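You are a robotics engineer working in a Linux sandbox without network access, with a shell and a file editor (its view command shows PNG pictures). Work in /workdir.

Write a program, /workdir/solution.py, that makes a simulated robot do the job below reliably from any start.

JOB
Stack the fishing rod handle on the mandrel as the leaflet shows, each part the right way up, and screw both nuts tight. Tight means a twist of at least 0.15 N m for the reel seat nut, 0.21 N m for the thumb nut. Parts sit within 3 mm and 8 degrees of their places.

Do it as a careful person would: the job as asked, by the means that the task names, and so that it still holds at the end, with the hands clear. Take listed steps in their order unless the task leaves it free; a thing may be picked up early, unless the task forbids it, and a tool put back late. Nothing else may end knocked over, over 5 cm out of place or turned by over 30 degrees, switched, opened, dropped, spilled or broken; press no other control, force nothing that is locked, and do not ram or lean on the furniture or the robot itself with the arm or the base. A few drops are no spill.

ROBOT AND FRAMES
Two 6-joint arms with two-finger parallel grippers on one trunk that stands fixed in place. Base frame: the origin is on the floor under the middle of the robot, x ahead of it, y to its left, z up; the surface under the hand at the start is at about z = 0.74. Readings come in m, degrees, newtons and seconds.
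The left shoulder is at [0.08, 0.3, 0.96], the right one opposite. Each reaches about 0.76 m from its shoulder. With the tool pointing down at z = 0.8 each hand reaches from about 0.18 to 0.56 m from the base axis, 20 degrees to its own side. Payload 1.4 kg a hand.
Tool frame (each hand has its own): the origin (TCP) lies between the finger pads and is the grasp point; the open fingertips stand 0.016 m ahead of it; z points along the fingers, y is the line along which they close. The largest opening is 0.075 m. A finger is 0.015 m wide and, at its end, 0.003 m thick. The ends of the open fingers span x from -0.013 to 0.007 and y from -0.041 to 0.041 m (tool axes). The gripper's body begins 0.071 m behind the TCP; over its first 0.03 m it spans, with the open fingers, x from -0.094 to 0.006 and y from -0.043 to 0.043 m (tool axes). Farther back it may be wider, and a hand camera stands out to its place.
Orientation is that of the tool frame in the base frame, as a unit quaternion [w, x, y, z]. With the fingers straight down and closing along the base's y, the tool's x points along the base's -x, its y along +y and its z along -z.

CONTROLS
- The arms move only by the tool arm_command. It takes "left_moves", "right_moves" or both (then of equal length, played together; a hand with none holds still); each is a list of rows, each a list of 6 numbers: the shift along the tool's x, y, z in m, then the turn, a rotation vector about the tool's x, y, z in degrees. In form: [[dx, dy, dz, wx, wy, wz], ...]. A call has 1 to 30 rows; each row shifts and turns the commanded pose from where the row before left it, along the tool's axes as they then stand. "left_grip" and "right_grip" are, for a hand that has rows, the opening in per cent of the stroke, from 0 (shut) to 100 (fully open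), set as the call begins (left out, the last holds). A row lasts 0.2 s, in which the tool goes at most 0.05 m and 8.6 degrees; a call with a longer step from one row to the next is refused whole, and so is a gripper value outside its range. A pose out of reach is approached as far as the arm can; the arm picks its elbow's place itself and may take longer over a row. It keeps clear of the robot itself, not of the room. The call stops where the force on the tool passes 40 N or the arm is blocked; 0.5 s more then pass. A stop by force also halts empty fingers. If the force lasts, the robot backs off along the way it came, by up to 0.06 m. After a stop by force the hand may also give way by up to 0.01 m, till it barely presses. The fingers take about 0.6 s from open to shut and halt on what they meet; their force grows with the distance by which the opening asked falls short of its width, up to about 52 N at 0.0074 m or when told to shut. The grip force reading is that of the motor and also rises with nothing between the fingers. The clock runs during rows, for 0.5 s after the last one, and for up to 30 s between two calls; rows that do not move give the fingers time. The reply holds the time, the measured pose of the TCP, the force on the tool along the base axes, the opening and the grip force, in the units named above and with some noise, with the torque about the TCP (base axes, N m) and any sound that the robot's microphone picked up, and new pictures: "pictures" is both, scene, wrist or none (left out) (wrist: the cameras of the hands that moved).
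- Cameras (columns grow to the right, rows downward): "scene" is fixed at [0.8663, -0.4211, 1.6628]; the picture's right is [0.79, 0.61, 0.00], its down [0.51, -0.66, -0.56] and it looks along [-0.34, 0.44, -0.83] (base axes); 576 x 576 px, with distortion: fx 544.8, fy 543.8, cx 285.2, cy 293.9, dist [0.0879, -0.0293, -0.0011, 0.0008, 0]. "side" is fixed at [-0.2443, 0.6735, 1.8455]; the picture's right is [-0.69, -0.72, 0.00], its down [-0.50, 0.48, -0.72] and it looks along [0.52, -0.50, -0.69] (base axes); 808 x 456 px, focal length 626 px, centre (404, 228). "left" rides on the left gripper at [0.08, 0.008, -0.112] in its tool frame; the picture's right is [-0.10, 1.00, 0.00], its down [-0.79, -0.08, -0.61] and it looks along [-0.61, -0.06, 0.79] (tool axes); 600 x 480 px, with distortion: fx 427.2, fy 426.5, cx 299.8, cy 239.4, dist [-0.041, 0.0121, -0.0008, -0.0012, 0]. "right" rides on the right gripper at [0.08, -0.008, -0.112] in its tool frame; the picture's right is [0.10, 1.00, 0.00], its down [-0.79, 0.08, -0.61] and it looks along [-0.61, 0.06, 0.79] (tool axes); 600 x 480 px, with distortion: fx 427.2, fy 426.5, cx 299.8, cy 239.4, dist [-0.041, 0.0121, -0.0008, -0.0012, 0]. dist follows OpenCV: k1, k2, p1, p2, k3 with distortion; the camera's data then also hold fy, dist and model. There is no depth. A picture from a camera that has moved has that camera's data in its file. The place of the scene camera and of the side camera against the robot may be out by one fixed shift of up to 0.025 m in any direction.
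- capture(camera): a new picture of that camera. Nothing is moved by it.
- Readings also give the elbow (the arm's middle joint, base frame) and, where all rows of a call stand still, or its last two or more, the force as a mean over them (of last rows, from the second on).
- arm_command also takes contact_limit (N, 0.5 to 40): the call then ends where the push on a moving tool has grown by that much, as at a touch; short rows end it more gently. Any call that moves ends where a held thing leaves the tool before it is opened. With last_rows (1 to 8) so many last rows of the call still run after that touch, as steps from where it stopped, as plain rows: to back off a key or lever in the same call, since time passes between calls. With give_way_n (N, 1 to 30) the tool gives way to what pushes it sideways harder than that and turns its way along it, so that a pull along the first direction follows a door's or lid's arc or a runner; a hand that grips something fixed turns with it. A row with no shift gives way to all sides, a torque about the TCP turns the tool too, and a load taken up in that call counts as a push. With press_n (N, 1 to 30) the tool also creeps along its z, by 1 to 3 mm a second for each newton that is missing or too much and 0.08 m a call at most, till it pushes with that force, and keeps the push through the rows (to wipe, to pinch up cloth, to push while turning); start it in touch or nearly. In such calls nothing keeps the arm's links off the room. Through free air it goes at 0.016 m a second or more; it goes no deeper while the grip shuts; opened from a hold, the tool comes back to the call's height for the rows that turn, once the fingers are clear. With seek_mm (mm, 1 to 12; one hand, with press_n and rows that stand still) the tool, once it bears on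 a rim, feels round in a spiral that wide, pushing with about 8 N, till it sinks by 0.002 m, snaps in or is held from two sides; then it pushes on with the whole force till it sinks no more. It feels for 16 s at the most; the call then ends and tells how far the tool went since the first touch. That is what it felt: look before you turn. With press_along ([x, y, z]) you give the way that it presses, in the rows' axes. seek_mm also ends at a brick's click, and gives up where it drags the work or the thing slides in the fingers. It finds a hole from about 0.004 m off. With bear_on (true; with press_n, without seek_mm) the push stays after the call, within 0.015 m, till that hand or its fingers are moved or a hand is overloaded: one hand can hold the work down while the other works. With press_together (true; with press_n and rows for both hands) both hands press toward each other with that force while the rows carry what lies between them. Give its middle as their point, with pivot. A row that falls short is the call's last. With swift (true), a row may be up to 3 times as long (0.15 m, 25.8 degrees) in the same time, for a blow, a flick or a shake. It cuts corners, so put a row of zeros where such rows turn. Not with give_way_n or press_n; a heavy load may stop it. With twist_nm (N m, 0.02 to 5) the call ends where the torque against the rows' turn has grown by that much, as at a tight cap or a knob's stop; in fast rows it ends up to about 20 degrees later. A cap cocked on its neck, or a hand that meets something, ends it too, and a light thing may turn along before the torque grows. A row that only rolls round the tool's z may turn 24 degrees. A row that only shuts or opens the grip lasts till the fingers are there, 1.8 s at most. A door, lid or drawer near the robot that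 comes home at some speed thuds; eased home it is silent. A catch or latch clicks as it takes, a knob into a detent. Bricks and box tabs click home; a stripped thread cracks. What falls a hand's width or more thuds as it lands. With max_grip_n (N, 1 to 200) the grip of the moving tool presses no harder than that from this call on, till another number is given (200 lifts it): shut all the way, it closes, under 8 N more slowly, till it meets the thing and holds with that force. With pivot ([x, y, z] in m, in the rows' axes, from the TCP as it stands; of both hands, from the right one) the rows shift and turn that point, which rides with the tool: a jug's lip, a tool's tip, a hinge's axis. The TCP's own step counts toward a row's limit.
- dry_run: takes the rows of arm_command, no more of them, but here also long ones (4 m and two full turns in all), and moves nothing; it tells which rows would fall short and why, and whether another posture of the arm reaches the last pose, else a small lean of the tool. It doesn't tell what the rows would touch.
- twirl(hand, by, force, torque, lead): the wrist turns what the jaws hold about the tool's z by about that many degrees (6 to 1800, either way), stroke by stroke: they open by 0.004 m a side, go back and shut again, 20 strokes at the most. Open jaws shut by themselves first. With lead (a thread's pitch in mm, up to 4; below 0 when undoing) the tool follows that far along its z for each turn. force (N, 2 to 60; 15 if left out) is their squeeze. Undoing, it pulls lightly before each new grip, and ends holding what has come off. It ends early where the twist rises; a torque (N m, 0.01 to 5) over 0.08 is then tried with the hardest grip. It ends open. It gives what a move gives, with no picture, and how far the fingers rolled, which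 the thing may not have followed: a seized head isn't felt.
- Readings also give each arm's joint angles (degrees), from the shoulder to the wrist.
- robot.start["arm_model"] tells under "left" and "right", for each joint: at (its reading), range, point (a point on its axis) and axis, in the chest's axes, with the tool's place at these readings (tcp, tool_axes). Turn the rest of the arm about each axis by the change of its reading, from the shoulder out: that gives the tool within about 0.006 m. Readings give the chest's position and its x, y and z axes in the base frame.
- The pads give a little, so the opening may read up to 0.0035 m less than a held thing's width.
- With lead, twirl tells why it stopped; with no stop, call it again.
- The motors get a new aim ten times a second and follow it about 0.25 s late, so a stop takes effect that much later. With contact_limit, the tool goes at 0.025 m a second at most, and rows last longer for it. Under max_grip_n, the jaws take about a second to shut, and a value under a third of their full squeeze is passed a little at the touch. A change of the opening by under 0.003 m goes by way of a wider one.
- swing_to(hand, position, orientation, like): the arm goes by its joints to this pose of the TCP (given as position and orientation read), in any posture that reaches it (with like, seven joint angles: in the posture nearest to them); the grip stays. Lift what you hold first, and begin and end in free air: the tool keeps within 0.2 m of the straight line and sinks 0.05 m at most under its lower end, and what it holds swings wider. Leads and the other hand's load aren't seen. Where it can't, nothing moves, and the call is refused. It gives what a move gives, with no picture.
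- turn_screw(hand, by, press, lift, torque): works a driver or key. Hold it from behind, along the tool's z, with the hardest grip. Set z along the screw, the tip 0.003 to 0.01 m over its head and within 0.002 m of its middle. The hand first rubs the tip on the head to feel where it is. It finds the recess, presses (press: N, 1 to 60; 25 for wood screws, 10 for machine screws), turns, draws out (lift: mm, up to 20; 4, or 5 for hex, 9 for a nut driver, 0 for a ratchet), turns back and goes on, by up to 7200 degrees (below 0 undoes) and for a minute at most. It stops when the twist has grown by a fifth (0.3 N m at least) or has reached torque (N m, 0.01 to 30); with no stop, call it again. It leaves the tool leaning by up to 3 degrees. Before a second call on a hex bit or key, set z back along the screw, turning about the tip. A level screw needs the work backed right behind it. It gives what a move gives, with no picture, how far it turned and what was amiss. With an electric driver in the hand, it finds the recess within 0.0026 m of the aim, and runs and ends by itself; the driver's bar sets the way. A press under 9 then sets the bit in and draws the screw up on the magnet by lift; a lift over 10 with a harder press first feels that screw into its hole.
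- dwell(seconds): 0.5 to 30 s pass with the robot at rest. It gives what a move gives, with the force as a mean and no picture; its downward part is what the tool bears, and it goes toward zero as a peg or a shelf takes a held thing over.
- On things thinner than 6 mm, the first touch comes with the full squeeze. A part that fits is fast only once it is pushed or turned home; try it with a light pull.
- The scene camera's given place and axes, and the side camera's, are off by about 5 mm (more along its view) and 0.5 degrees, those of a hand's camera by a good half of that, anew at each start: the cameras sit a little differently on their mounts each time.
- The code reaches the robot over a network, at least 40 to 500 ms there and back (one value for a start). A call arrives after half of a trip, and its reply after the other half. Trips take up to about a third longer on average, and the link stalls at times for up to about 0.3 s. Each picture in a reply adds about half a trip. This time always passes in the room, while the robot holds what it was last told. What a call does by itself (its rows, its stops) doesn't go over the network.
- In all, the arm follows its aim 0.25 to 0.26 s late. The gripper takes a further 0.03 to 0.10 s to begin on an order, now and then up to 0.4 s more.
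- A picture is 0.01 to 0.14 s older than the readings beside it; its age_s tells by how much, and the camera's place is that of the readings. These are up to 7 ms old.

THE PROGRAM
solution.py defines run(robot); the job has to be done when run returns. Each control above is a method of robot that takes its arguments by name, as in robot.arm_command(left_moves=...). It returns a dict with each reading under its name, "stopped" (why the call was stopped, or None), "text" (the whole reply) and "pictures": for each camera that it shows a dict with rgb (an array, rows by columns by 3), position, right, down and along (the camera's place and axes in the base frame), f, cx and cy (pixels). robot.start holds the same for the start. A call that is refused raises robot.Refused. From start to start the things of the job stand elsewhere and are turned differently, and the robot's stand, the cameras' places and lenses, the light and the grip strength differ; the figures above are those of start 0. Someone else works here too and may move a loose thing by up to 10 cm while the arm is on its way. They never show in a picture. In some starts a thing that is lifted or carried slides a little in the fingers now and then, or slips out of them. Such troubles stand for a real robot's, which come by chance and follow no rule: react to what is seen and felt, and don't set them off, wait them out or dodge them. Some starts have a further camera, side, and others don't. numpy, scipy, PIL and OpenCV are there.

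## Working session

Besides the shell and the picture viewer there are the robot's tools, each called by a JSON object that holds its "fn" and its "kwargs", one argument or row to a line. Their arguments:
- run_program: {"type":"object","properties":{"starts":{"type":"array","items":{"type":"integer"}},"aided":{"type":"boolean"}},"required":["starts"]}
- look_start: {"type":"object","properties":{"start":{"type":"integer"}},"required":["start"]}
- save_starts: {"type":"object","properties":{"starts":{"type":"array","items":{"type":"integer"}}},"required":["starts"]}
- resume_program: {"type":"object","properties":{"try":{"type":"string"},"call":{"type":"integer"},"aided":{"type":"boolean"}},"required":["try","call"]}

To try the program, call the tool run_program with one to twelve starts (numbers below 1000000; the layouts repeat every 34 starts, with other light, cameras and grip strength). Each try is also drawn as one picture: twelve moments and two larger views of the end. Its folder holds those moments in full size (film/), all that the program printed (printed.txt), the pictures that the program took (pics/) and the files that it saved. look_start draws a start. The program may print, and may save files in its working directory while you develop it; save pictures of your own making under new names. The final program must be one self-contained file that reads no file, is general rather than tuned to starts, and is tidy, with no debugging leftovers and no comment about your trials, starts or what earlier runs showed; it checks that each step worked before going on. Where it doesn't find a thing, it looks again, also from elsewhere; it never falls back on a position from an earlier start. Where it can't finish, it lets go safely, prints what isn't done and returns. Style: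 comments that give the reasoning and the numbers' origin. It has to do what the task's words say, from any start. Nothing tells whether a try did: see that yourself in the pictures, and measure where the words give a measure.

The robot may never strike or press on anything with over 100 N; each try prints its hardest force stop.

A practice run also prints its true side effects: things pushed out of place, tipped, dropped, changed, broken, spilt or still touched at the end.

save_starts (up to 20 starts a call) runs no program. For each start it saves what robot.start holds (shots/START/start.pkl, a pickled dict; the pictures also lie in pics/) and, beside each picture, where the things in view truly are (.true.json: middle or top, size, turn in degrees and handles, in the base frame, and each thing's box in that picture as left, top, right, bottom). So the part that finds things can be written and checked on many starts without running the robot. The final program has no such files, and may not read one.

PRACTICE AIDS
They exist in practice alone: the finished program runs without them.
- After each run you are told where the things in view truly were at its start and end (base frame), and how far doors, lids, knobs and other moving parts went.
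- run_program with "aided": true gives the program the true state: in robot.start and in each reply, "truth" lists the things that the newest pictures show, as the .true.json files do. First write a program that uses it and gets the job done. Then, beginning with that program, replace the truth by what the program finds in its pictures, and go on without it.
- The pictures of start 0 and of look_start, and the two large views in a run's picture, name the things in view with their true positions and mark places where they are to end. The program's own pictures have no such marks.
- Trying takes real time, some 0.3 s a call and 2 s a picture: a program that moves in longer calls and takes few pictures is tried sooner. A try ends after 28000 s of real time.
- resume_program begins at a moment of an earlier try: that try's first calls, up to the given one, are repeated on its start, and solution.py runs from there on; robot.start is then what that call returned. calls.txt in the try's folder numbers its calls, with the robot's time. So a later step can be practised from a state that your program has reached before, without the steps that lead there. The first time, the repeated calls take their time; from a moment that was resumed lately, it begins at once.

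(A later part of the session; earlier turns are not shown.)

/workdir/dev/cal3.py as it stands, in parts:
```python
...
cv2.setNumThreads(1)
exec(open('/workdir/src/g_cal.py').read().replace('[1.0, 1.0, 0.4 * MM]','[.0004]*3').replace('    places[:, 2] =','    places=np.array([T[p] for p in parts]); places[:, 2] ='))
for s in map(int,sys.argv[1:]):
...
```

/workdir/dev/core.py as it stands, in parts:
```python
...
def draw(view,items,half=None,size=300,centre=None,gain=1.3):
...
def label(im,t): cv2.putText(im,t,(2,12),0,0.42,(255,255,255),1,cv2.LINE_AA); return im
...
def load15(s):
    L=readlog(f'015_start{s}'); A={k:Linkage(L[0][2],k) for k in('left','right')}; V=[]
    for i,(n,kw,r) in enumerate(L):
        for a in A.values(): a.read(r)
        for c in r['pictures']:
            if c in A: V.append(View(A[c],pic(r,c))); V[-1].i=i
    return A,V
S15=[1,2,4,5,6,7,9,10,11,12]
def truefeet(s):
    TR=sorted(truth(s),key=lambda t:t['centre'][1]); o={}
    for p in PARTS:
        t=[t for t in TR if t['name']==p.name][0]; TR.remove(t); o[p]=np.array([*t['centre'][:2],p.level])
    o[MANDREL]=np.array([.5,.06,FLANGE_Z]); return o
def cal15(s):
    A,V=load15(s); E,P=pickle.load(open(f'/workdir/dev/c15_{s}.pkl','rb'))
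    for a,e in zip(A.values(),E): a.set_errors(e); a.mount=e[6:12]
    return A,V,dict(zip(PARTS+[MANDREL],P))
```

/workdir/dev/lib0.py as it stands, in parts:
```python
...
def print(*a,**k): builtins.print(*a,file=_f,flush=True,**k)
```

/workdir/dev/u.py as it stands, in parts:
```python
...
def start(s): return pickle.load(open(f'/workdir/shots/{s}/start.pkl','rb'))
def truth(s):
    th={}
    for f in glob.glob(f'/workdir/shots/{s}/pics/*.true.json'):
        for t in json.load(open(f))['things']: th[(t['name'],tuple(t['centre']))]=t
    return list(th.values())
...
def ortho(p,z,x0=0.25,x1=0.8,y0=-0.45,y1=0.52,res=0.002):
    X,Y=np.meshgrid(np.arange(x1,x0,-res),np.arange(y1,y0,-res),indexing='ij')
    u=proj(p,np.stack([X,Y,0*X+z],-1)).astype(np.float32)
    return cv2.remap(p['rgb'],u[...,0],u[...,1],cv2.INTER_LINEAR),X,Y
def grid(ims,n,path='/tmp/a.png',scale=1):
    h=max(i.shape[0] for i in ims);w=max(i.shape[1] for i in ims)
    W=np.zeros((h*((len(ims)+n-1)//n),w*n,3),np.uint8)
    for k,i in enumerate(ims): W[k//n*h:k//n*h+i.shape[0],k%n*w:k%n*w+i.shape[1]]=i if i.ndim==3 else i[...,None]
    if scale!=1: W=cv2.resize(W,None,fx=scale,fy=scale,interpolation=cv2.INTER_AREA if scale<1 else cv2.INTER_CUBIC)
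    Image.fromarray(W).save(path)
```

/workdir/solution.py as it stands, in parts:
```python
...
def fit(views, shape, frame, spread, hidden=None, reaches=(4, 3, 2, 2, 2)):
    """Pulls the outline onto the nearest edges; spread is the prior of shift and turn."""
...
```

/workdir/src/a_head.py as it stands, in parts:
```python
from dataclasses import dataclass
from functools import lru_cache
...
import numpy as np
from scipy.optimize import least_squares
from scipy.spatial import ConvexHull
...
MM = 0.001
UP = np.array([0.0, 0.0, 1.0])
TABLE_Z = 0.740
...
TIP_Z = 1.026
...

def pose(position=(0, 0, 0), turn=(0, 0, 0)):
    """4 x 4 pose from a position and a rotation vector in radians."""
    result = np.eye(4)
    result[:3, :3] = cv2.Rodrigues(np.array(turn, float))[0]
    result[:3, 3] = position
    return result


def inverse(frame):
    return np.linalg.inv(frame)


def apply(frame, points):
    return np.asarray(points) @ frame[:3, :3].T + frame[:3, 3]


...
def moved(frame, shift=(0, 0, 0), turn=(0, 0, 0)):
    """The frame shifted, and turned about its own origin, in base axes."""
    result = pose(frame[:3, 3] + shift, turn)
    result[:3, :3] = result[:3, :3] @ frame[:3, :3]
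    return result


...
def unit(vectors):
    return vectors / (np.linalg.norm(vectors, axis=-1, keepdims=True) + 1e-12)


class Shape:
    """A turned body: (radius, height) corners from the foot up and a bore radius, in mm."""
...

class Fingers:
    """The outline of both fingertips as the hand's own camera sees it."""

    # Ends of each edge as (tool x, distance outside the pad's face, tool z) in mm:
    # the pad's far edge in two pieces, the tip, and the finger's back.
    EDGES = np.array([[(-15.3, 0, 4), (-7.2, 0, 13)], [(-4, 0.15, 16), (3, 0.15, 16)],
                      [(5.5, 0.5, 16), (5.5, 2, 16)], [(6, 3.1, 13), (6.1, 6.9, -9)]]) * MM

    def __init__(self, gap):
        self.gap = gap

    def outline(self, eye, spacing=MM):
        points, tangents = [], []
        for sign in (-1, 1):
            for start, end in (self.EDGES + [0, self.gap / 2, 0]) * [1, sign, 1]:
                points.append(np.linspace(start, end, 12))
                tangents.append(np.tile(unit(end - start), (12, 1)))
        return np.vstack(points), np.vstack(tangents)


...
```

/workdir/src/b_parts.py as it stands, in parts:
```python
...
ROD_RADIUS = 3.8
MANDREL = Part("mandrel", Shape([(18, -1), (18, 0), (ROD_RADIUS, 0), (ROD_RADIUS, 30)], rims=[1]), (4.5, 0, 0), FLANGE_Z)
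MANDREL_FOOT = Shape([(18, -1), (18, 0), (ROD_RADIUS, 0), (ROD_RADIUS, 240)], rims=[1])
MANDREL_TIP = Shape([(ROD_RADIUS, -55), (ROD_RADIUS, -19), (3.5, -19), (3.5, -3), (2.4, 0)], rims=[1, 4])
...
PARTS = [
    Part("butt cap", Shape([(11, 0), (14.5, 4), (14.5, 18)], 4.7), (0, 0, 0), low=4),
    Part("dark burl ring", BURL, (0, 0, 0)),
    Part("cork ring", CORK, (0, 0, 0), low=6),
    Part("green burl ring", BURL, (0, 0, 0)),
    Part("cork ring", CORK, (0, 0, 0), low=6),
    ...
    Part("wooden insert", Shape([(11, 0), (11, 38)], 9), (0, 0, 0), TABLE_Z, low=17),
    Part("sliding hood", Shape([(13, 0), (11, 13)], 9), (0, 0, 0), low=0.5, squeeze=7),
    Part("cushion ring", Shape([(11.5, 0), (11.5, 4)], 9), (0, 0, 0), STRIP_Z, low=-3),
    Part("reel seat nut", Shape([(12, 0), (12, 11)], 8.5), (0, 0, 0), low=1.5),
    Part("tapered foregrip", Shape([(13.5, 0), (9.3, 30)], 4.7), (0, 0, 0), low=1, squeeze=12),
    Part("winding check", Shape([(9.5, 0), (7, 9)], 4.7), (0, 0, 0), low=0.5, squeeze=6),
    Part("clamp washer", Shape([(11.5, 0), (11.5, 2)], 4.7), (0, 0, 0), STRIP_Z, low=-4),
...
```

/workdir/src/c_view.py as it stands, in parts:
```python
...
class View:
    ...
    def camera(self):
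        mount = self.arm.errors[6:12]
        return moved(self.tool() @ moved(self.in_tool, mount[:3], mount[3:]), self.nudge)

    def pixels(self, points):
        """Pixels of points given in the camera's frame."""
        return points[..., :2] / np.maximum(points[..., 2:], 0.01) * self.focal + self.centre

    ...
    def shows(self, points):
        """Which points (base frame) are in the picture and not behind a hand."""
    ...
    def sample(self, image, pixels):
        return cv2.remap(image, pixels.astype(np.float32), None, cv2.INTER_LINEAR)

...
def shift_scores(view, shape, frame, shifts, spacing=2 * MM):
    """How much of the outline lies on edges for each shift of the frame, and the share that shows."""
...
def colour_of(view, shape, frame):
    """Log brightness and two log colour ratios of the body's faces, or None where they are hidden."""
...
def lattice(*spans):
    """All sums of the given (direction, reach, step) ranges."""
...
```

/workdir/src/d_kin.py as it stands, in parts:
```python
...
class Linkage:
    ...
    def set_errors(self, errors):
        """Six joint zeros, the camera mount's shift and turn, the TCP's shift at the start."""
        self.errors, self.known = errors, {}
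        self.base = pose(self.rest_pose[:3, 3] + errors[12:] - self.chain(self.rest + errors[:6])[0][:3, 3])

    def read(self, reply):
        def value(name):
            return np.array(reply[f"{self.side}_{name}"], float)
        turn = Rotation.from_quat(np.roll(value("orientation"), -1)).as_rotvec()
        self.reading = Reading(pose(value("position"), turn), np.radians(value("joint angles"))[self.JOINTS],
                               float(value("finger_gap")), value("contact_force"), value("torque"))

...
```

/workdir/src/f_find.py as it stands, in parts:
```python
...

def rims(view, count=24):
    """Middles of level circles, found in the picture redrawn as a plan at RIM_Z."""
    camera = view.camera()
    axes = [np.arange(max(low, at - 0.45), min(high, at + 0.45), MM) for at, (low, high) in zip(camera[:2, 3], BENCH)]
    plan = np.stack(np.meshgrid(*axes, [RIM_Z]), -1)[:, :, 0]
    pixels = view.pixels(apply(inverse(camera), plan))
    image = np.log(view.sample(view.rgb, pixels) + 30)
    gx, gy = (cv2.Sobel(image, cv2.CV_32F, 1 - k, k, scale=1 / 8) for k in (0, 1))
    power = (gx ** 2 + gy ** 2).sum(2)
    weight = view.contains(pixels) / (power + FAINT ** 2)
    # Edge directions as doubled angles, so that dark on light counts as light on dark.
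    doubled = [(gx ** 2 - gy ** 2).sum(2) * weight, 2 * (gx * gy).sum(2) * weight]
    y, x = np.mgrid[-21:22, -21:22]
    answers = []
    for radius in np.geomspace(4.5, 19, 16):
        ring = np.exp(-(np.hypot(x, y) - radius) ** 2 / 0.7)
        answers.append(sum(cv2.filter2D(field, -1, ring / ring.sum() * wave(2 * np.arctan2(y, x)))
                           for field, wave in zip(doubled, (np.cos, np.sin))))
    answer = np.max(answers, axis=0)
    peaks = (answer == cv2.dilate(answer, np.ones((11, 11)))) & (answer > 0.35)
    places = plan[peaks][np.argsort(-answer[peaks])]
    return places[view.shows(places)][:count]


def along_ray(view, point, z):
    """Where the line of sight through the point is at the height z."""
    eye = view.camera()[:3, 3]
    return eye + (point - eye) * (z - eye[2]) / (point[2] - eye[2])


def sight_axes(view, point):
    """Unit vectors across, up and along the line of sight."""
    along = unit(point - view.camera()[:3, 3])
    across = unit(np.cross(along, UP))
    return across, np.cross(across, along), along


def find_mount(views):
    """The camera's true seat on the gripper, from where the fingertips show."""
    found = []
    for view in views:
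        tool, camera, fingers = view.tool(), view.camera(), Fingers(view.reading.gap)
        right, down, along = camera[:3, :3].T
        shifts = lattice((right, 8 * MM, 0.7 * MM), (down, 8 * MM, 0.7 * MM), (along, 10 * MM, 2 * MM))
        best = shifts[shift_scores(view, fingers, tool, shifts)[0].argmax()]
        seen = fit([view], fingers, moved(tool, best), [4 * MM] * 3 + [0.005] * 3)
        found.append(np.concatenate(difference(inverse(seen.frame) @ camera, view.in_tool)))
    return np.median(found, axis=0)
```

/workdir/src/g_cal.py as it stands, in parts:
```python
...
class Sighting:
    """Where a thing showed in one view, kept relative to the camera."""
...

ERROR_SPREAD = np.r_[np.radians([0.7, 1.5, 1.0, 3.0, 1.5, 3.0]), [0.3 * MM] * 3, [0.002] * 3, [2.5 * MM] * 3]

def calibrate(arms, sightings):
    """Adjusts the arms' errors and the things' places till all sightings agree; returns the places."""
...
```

View /tmp/a.png

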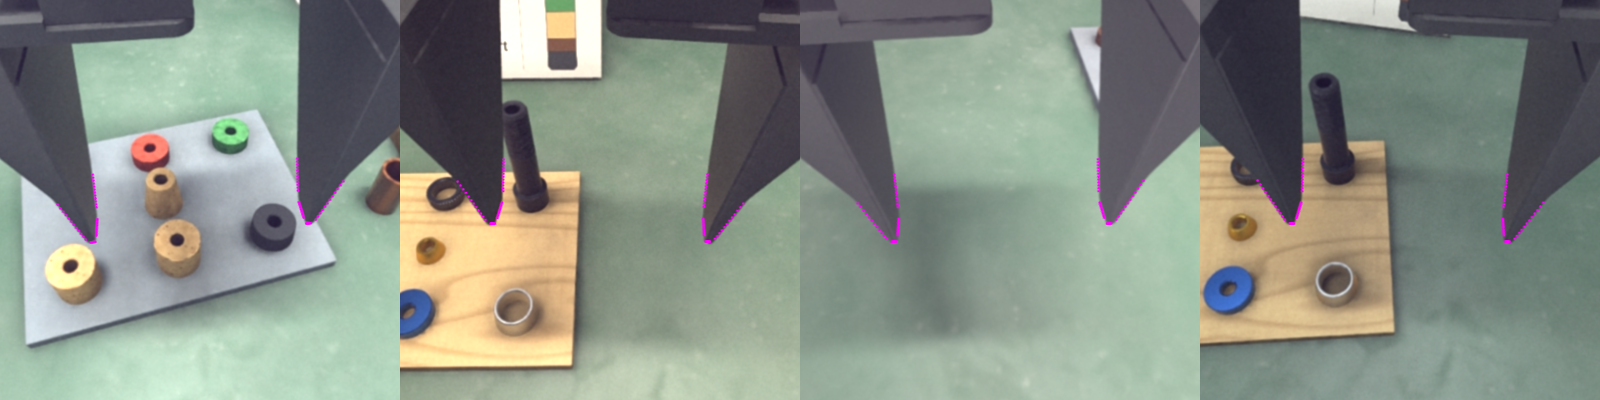

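```bash
cd /workdir && python3 - <<'E'
import re,pickle,numpy as np
C=pickle.load(open('/tmp/C.pkl','rb'))
s=open('src/b_parts.py').read(); o=[]
for l in s.split('\n'):
    m=re.search(r'Part\("([a-z ]+)"',l)
    if m:
        c=np.median(np.array(C[m[1]])[:,:3],0); t=f'({c[0]:.1f}, {c[1]:.2f}, {c[2]:.2f})'
        l=l.replace('(0, 0, 0)',t).replace('(4.5, 0, 0)',t)
    o.append(l)
s='\n'.join(o).replace("(11.5, 0), (11.5, 4)","(11.9, 0), (11.9, 4)").replace("(13, 0), (11, 13)","(13.2, 0), (11.2, 13)").replace("(12, 0), (12, 11)","(12.2, 0), (12.2, 11)").replace("(9.5, 0), (7, 9)","(9.5, 0), (6.7, 9)")
open('src/b_parts.py','w').write(s)
s=open('src/g_cal.py').read()
s=s.replace("[2.5 * MM] * 3","[4 * MM] * 3")
s+='''

COLOUR_SPREAD = np.array([0.3, 0.08, 0.08])


def colour_fault(view, part, frame):
    """0 for the part's own colour, 1 at the edge of what light and camera make of it."""
    colour = colour_of(view, part.shape, frame)
    if colour is None:
        return 0.5
    spread = COLOUR_SPREAD + 0.15 * np.abs(part.colour) * [0, 1, 1]
    return (((colour - part.colour) / spread) ** 2).sum() / 9


def detect(view, parts, level=None):
    """Sightings of everything in the view that looks like one of the parts, standing upright."""
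    sightings = []
    for rim, part in product(rims(view), {part.name: part for part in parts}.values()):
        for height in set(part.shape.rims[-2:, 1]):
            frame = pose(along_ray(view, rim, (level or part.level) + height) - height * UP)
            if colour_fault(view, part, frame) > 1.5:
                continue
            across, up, along = sight_axes(view, rim)
            shifts = lattice((across, 1.5 * MM, 0.5 * MM), (up, 1.5 * MM, 0.5 * MM), (along, 15 * MM, 15 * MM))
            scores, share = shift_scores(view, part.shape, frame, shifts)
            if share < 0.75 or scores.max() < 0.6:
                continue
            seen = fit([view], part.shape, moved(frame, shifts[scores.argmax()]), [5 * MM] * 3 + [0.02] * 3)
            seen.score -= 0.25 * colour_fault(view, part, seen.frame)
            if seen.score > 0.6:
                sightings.append(Sighting(view, part, seen))
    return sightings


def assign(sightings, parts):
    """Gives each part the place where most speaks for it; returns the sightings that agree."""
    places, best = [], {}
    for sighting in sorted(sightings, key=lambda sighting: -sighting.score):
        at = along_ray(sighting.view, sighting.frame()[:3, 3], sighting.part.level)[:2]
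        near = [k for k, place in enumerate(places) if np.linalg.norm(place - at) < 14 * MM]
        if not near:
            places.append(at)
        key = near[0] if near else len(places) - 1, sighting.part.name
        best.setdefault(key, {}).setdefault(sighting.view, sighting)
    evidence = np.array([[sum((sighting.score - 0.6) ** 2 for sighting in best.get((k, part.name), {}).values())
                          for part in parts] for k in range(len(places))]).reshape(len(places), len(parts))
    agreed = []
    for k, p in zip(*linear_sum_assignment(-evidence)):
        if evidence[k, p] > 0.2 ** 2:
            for sighting in best[k, parts[p].name].values():
                agreed.append(copy(sighting))
                agreed[-1].part = parts[p]
    return agreed
'''
open('src/g_cal.py','w').write(s)
s=open('src/a_head.py').read()
s=s.replace("import least_squares","import linear_sum_assignment").replace("from dataclasses","from copy import copy\nfrom dataclasses")
open('src/a_head.py','w').write(s)
E
sed -i 's/count=24/count=40/' src/f_find.py
cat > dev/det.py <<'E'
import sys,time; sys.path.insert(0,'/workdir/dev')
from core import *
cv2.setNumThreads(1); np.set_printoptions(precision=1)
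for s in map(int,sys.argv[1:]):
    A,V=load15(s); T=truefeet(s); V=[v for v in V if v.i%14<8]; t=time.time(); arms=list(A.values())
    for a in arms:
        a.mount=find_mount([v for v in V if v.arm is a]); a.set_errors(np.r_[[0]*6,a.mount,[0]*3])
    K=PARTS+[MANDREL]; D=[detect(v,K) for v in V]
    S=[x for d in D for x in assign(d,K) if x.part.name!='cork ring']
    bad=[x.part.name for x in S if np.linalg.norm(x.frame()[:3,3]-T[x.part])>.04]
    P,w=calibrate(arms,S); n1=len(S)
    S=assign(sum(D,[]),K); P,w=calibrate(arms,S)
    E=np.array([P[p]-T[p] for p in P])*1e3
    print(s,sum(map(len,D)),n1,len(bad),len(S),len(P),np.median(E,0),abs(E-np.median(E,0)).max(0),(w<.2).sum(),'min views',min((sum(x.part is p for x in S),p.name) for p in K),round(time.time()-t),set(bad),flush=True)
E
export OMP_NUM_THREADS=1 OPENBLAS_NUM_THREADS=1; (python3 dev/det.py 1 2 4 5 6 & python3 dev/det.py 7 9 10 11 12; wait)
```

```text
7 494 74 2 83 17 [-2.8 -1.5  0. ] [2.6 2.3 0.2] 0 min views (3, 'cork ring') 59 {'cushion ring', 'clamp washer'}
1 550 83 6 89 16 [-0.6 -0.8  0. ] [ 9.4 65.   0.2] 0 min views (0, 'red burl ring') 66 {'sliding hood', 'cushion ring'}
9 437 69 4 80 17 [-2.1 -0.1 -0. ] [2.1 2.1 0.1] 3 min views (2, 'dark burl ring') 62 {'dark burl ring', 'mandrel'}
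2 503 76 8 87 16 [-3.5 -0.7 -0. ] [1.5 0.9 0.1] 0 min views (0, 'red burl ring') 62 {'sliding hood', 'winding check', 'cushion ring', 'dark burl ring'}
10 490 74 2 87 16 [-0.9  0.  -0. ] [1.9 1.5 0.2] 1 min views (0, 'red burl ring') 58 {'dark burl ring', 'mandrel'}
4 473 72 2 78 17 [-3.6 -0.4  0. ] [29.4 61.6  0.3] 0 min views (1, 'cork ring') 55 {'cushion ring'}
11 527 77 5 83 17 [-3.4  0.3  0. ] [1.9 2.2 0.3] 0 min views (1, 'red burl ring') 53 {'cushion ring', 'thumb nut', 'clamp washer'}
5 499 86 3 94 17 [-2.2  1.1 -0. ] [ 9.9 64.8  0.1] 0 min views (3, 'butt cap') 56 {'dark burl ring', 'clamp washer', 'cushion ring'}
12 434 74 8 84 16 [-2.4  5.8 -0. ] [2.3 4.4 0.1] 2 min views (0, 'red burl ring') 50 {'cushion ring', 'butt cap', 'mandrel', 'clamp washer'}
6 586 87 4 93 17 [-2.   0.8  0. ] [23.  62.   0.3] 0 min views (3, 'cork ring') 54 {'sliding hood', 'cushion ring'}
```

```bash
cd /workdir && cat > /tmp/t11.py <<'E'
import sys,time; sys.path.insert(0,'/workdir/dev')
from core import *
ims=[]
def orth(v,c,half,res):
    X,Y=np.meshgrid(np.arange(half,-half,-res),np.arange(half,-half,-res),indexing='ij')
    im=np.clip(v.sample(v.rgb,v.pixels(apply(inverse(v.camera()),c+np.stack([X,Y,0*X],-1))))*1.3,0,255).astype(np.uint8)
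    k=round(.01/res); im[::k,::k]=255,0,0; im[1::k,::k]=255,0,0; return im
for s in(5,9):
    A,V,P=cal15(s)
    for p,half,res in((MANDREL,.09,.0005),(PARTS[10],.03,.0002),(PARTS[14],.03,.0002)):
        c=P[p]; vs=[v for v in V if v.shows(c+lattice(([1,0,0],half*.5,half*.5),([0,1,0],half*.5,half*.5))).all()]
        v=max(vs,key=lambda v:unit(v.camera()[:3,3]-c)[2]); ims.append(orth(v,c,half,res))
    ims.append(ortho(start(s)['pictures']['scene'],.74,.3,.9,-.4,.3)[0])
grid(ims,4)
E
python3 /tmp/t11.py
```

```text
(no output)
```

View /tmp/a.png

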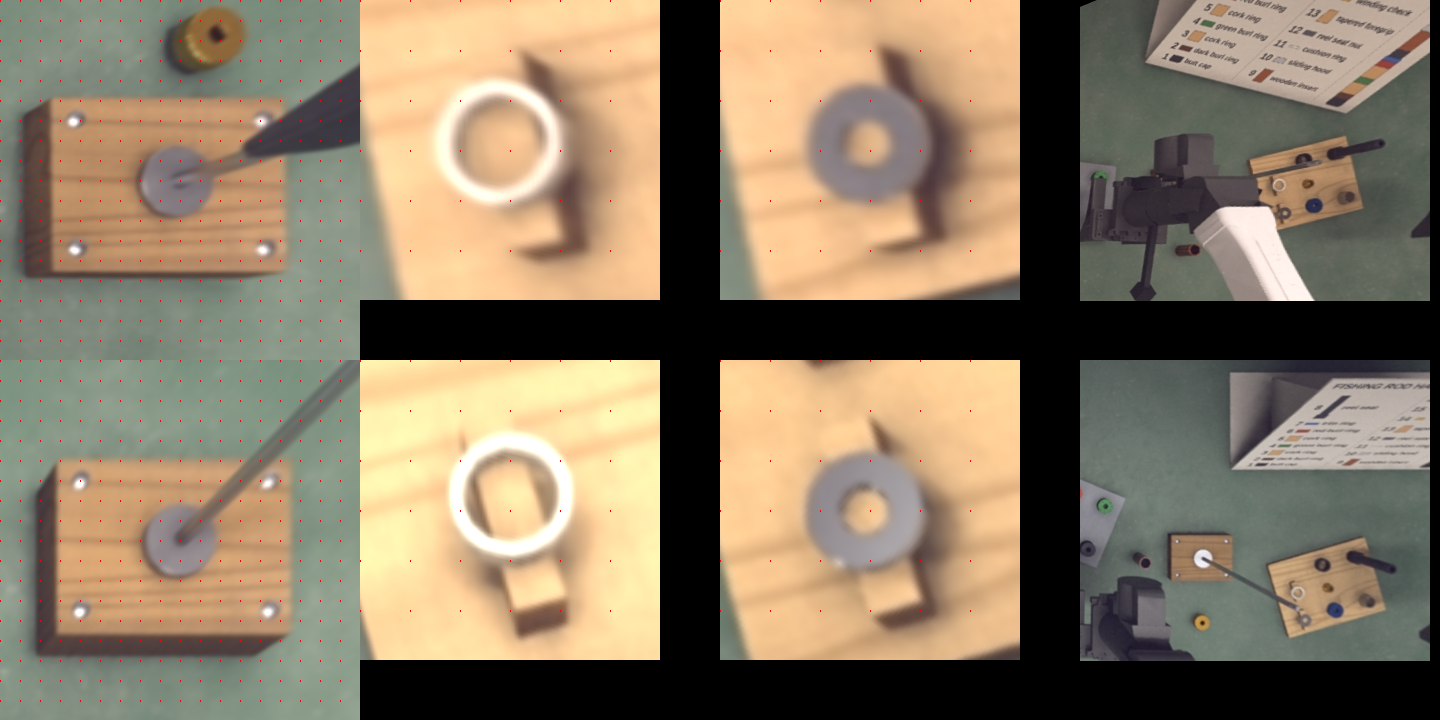

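```bash
cd /workdir && python3 - <<'E'
s=open('src/a_head.py').read()
s=s.replace('''class Fingers:''','''class Block:
    """A wooden block, placed by the middle of its top face; length, width and height in mm."""

    def __init__(self, *size):
        self.size = np.array(size) * MM

    def outline(self, eye, spacing=MM):
        """The top face's edges, and the lower edge of each side that faces the eye."""
        corners = np.array([(1, 1, 0), (1, -1, 0), (-1, -1, 0), (-1, 1, 0)]) * self.size / 2
        points, tangents = [], []
        for start, end in zip(corners, np.roll(corners, 1, 0)):
            edge, middle = np.linspace(start, end, int(np.linalg.norm(end - start) / spacing)), (start + end) / 2
            for drop in (0, self.size[2]) if (eye - middle) @ middle > 0 else (0,):
                points.append(edge - drop * UP)
                tangents.append(np.tile(unit(end - start), (len(edge), 1)))
        return np.vstack(points), np.vstack(tangents)


class Fingers:''')
open('src/a_head.py','w').write(s)
s=open('src/b_parts.py').read()
s=s.replace("\nBURL =","TIP_END = Shape([(3.5, -6), (3.5, -3), (2.4, 0)], rims=[2])\nBEYOND_TIP = Shape([(3.5, 1), (3.5, 7)], rims=[])\nBASE = Block(120, 90, 20)\nBASE_Z = TABLE_Z + 20 * MM\nSTRIP = Block(40, 10, 8)\n\nBURL =")
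open('src/b_parts.py','w').write(s)
s=open('src/f_find.py').read()
s+='''

def joint_scores(views, shape, frame, shifts, spacing=2 * MM):
    """shift_scores over several views, each counted by how much of the outline it shows."""
    scores, shares = zip(*(shift_scores(view, shape, frame, shifts, spacing) for view in views))
    return np.dot(shares, scores) / (sum(shares) + 1e-9)


def find_tip(view, place, reach):
    """The mandrel's tip near a place: where the rod's flanks end in a chamfer."""
    across, up, along = sight_axes(view, place)
    shifts = lattice((across, reach, 0.25 * MM), (UP, reach, 0.25 * MM))
    flanks, end, beyond = (shift_scores(view, shape, pose(place), shifts, MM)[0]
                           for shape in (MANDREL_TIP, TIP_END, BEYOND_TIP))
    merit = 2 * flanks + end - 0.5 * beyond - 0.15 * (np.linalg.norm(shifts, axis=1) / reach) ** 2
    return fit([view], MANDREL_TIP, pose(place + shifts[merit.argmax()]), [0.7 * MM] * 3 + [0.005] * 3, (2, 1.5, 1.5))


def find_foot(view, place, reach):
    """The mandrel's flange and rod near a place."""
    across, up, along = sight_axes(view, place)
    shifts = lattice((across, reach, 0.5 * MM), (up, reach, 0.5 * MM))
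    best = shifts[shift_scores(view, MANDREL.shape, pose(place), shifts)[0].argmax()]
    return fit([view], MANDREL_FOOT, pose(place + best), [2 * MM] * 3 + [0.01] * 3)


def block_yaw(views, block, place):
    """The direction of a block's long side, from -90 to 90 degrees."""
    def score(yaw):
        return joint_scores(views, block, pose(place, np.radians(yaw) * UP), np.zeros((1, 3)))[0]
    return max(range(-90, 90, 3), key=score)
'''
open('src/f_find.py','w').write(s)
E
cat > /tmp/t12.py <<'E'
import sys,time; sys.path.insert(0,'/workdir/dev')
from core import *
ims=[]; np.set_printoptions(precision=1)
for s in S15:
    A,V,P=cal15(s); tip=np.r_[P[MANDREL][:2],TIP_Z]; o=[]
    for v in V:
        if v.i%14 in(9,10,11):
            f=find_tip(v,tip,.008); o.append(((f.frame[:3,3]-tip)@np.array(sight_axes(v,tip)[:2]).T*1e3).round(1).tolist())
            ims.append(label(draw(v,[(MANDREL_TIP,f.frame)],half=30,size=110,centre=v.pixels(apply(inverse(v.camera()),tip-UP*.006))),f'{f.score:.2f}'))
    print(s,o,[round(find_foot(v,P[MANDREL],.008).score,2) .item() for v in V if v.i%14 in(8,12,13)],block_yaw(V,BASE,np.r_[tip[:2],BASE_Z]),[block_yaw(V,STRIP,P[PARTS[k]]) for k in(10,14)],[t['yaw']+90 for t in truth(s) if t['name']=='cushion ring'])
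grid(ims,12)
E
python3 /tmp/t12.py
```

```text
1 [[-3.3, 0.6], [-3.4, 0.3], [-1.2, 0.7], [2.7, -0.0], [2.2, 0.4], [-0.9, 0.0]] [0.8500000238418579, 0.9100000262260437, 0.9700000286102295, 0.7699999809265137, 0.9200000166893005, 0.7099999785423279] -90 [0, 0] [0.0]
2 [[-2.7, 1.0], [-2.6, 0.3], [-0.9, 0.4], [4.7, -0.5], [5.6, 0.5], [1.6, -0.8]] [0.8600000143051147, 0.8600000143051147, 0.9300000071525574, 0.7900000214576721, 0.9100000262260437, 0.6499999761581421] -90 [12, 6] [9.0]
4 [[-4.2, -3.3], [-4.0, -1.4], [1.2, -0.8], [7.1, -0.8], [3.8, -3.1], [-1.4, -2.5]] [0.7400000095367432, 0.8600000143051147, 0.9399999976158142, 0.7200000286102295, 0.8700000047683716, 0.6299999952316284] -90 [-3, -3] [-4.0]
5 [[-1.9, 1.2], [-1.1, 0.8], [0.3, 1.2], [5.9, 0.7], [4.2, -1.4], [0.1, 3.9]] [0.8799999952316284, 0.9100000262260437, 0.9200000166893005, 0.7699999809265137, 0.9100000262260437, 0.8799999952316284] -90 [15, 12] [13.0]
6 [[-2.3, -1.7], [-2.2, 0.9], [2.0, 0.5], [4.0, 0.1], [2.4, 0.4], [-0.2, -1.7]] [0.7699999809265137, 0.8799999952316284, 0.9300000071525574, 0.75, 0.8700000047683716, 0.8600000143051147] -90 [21, 21] [20.0]
7 [[-4.8, 0.1], [-3.8, -0.1], [-0.7, 0.5], [3.9, -0.6], [1.5, -0.2], [0.0, -2.9]] [0.7200000286102295, 0.8799999952316284, 0.9200000166893005, 0.8500000238418579, 0.9100000262260437, 0.9200000166893005] -90 [-12, -12] [-12.0]
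9 [[-0.5, -2.7], [-2.3, -0.6], [0.6, -0.1], [3.4, 0.5], [2.6, -0.7], [0.7, -0.2]] [0.8700000047683716, 0.9100000262260437, 0.9300000071525574, 0.7599999904632568, 0.9200000166893005, 0.8500000238418579] -90 [15, 15] [16.0]
10 [[-3.5, -0.3], [-2.5, 2.9], [-0.5, 0.4], [4.3, 0.3], [3.1, -0.3], [0.3, -2.2]] [0.9100000262260437, 0.8899999856948853, 0.9399999976158142, 0.8100000023841858, 0.8700000047683716, 0.8899999856948853] -90 [21, 24] [22.0]
11 [[-3.3, -0.3], [-2.8, 0.2], [0.5, 0.6], [7.1, -0.4], [5.0, -2.5], [-0.3, -0.5]] [0.8999999761581421, 0.8799999952316284, 0.9399999976158142, 0.699999988079071, 0.9100000262260437, 0.6899999976158142] -90 [3, 3] [3.0]
12 [[-5.4, 3.8], [-3.3, 0.7], [0.6, 0.3], [3.5, 1.8], [2.6, -2.2], [2.4, -0.2]] [0.8299999833106995, 0.8999999761581421, 0.9399999976158142, 0.800000011920929, 0.9300000071525574, 0.7300000190734863] -90 [9, 9] [10.0]
```

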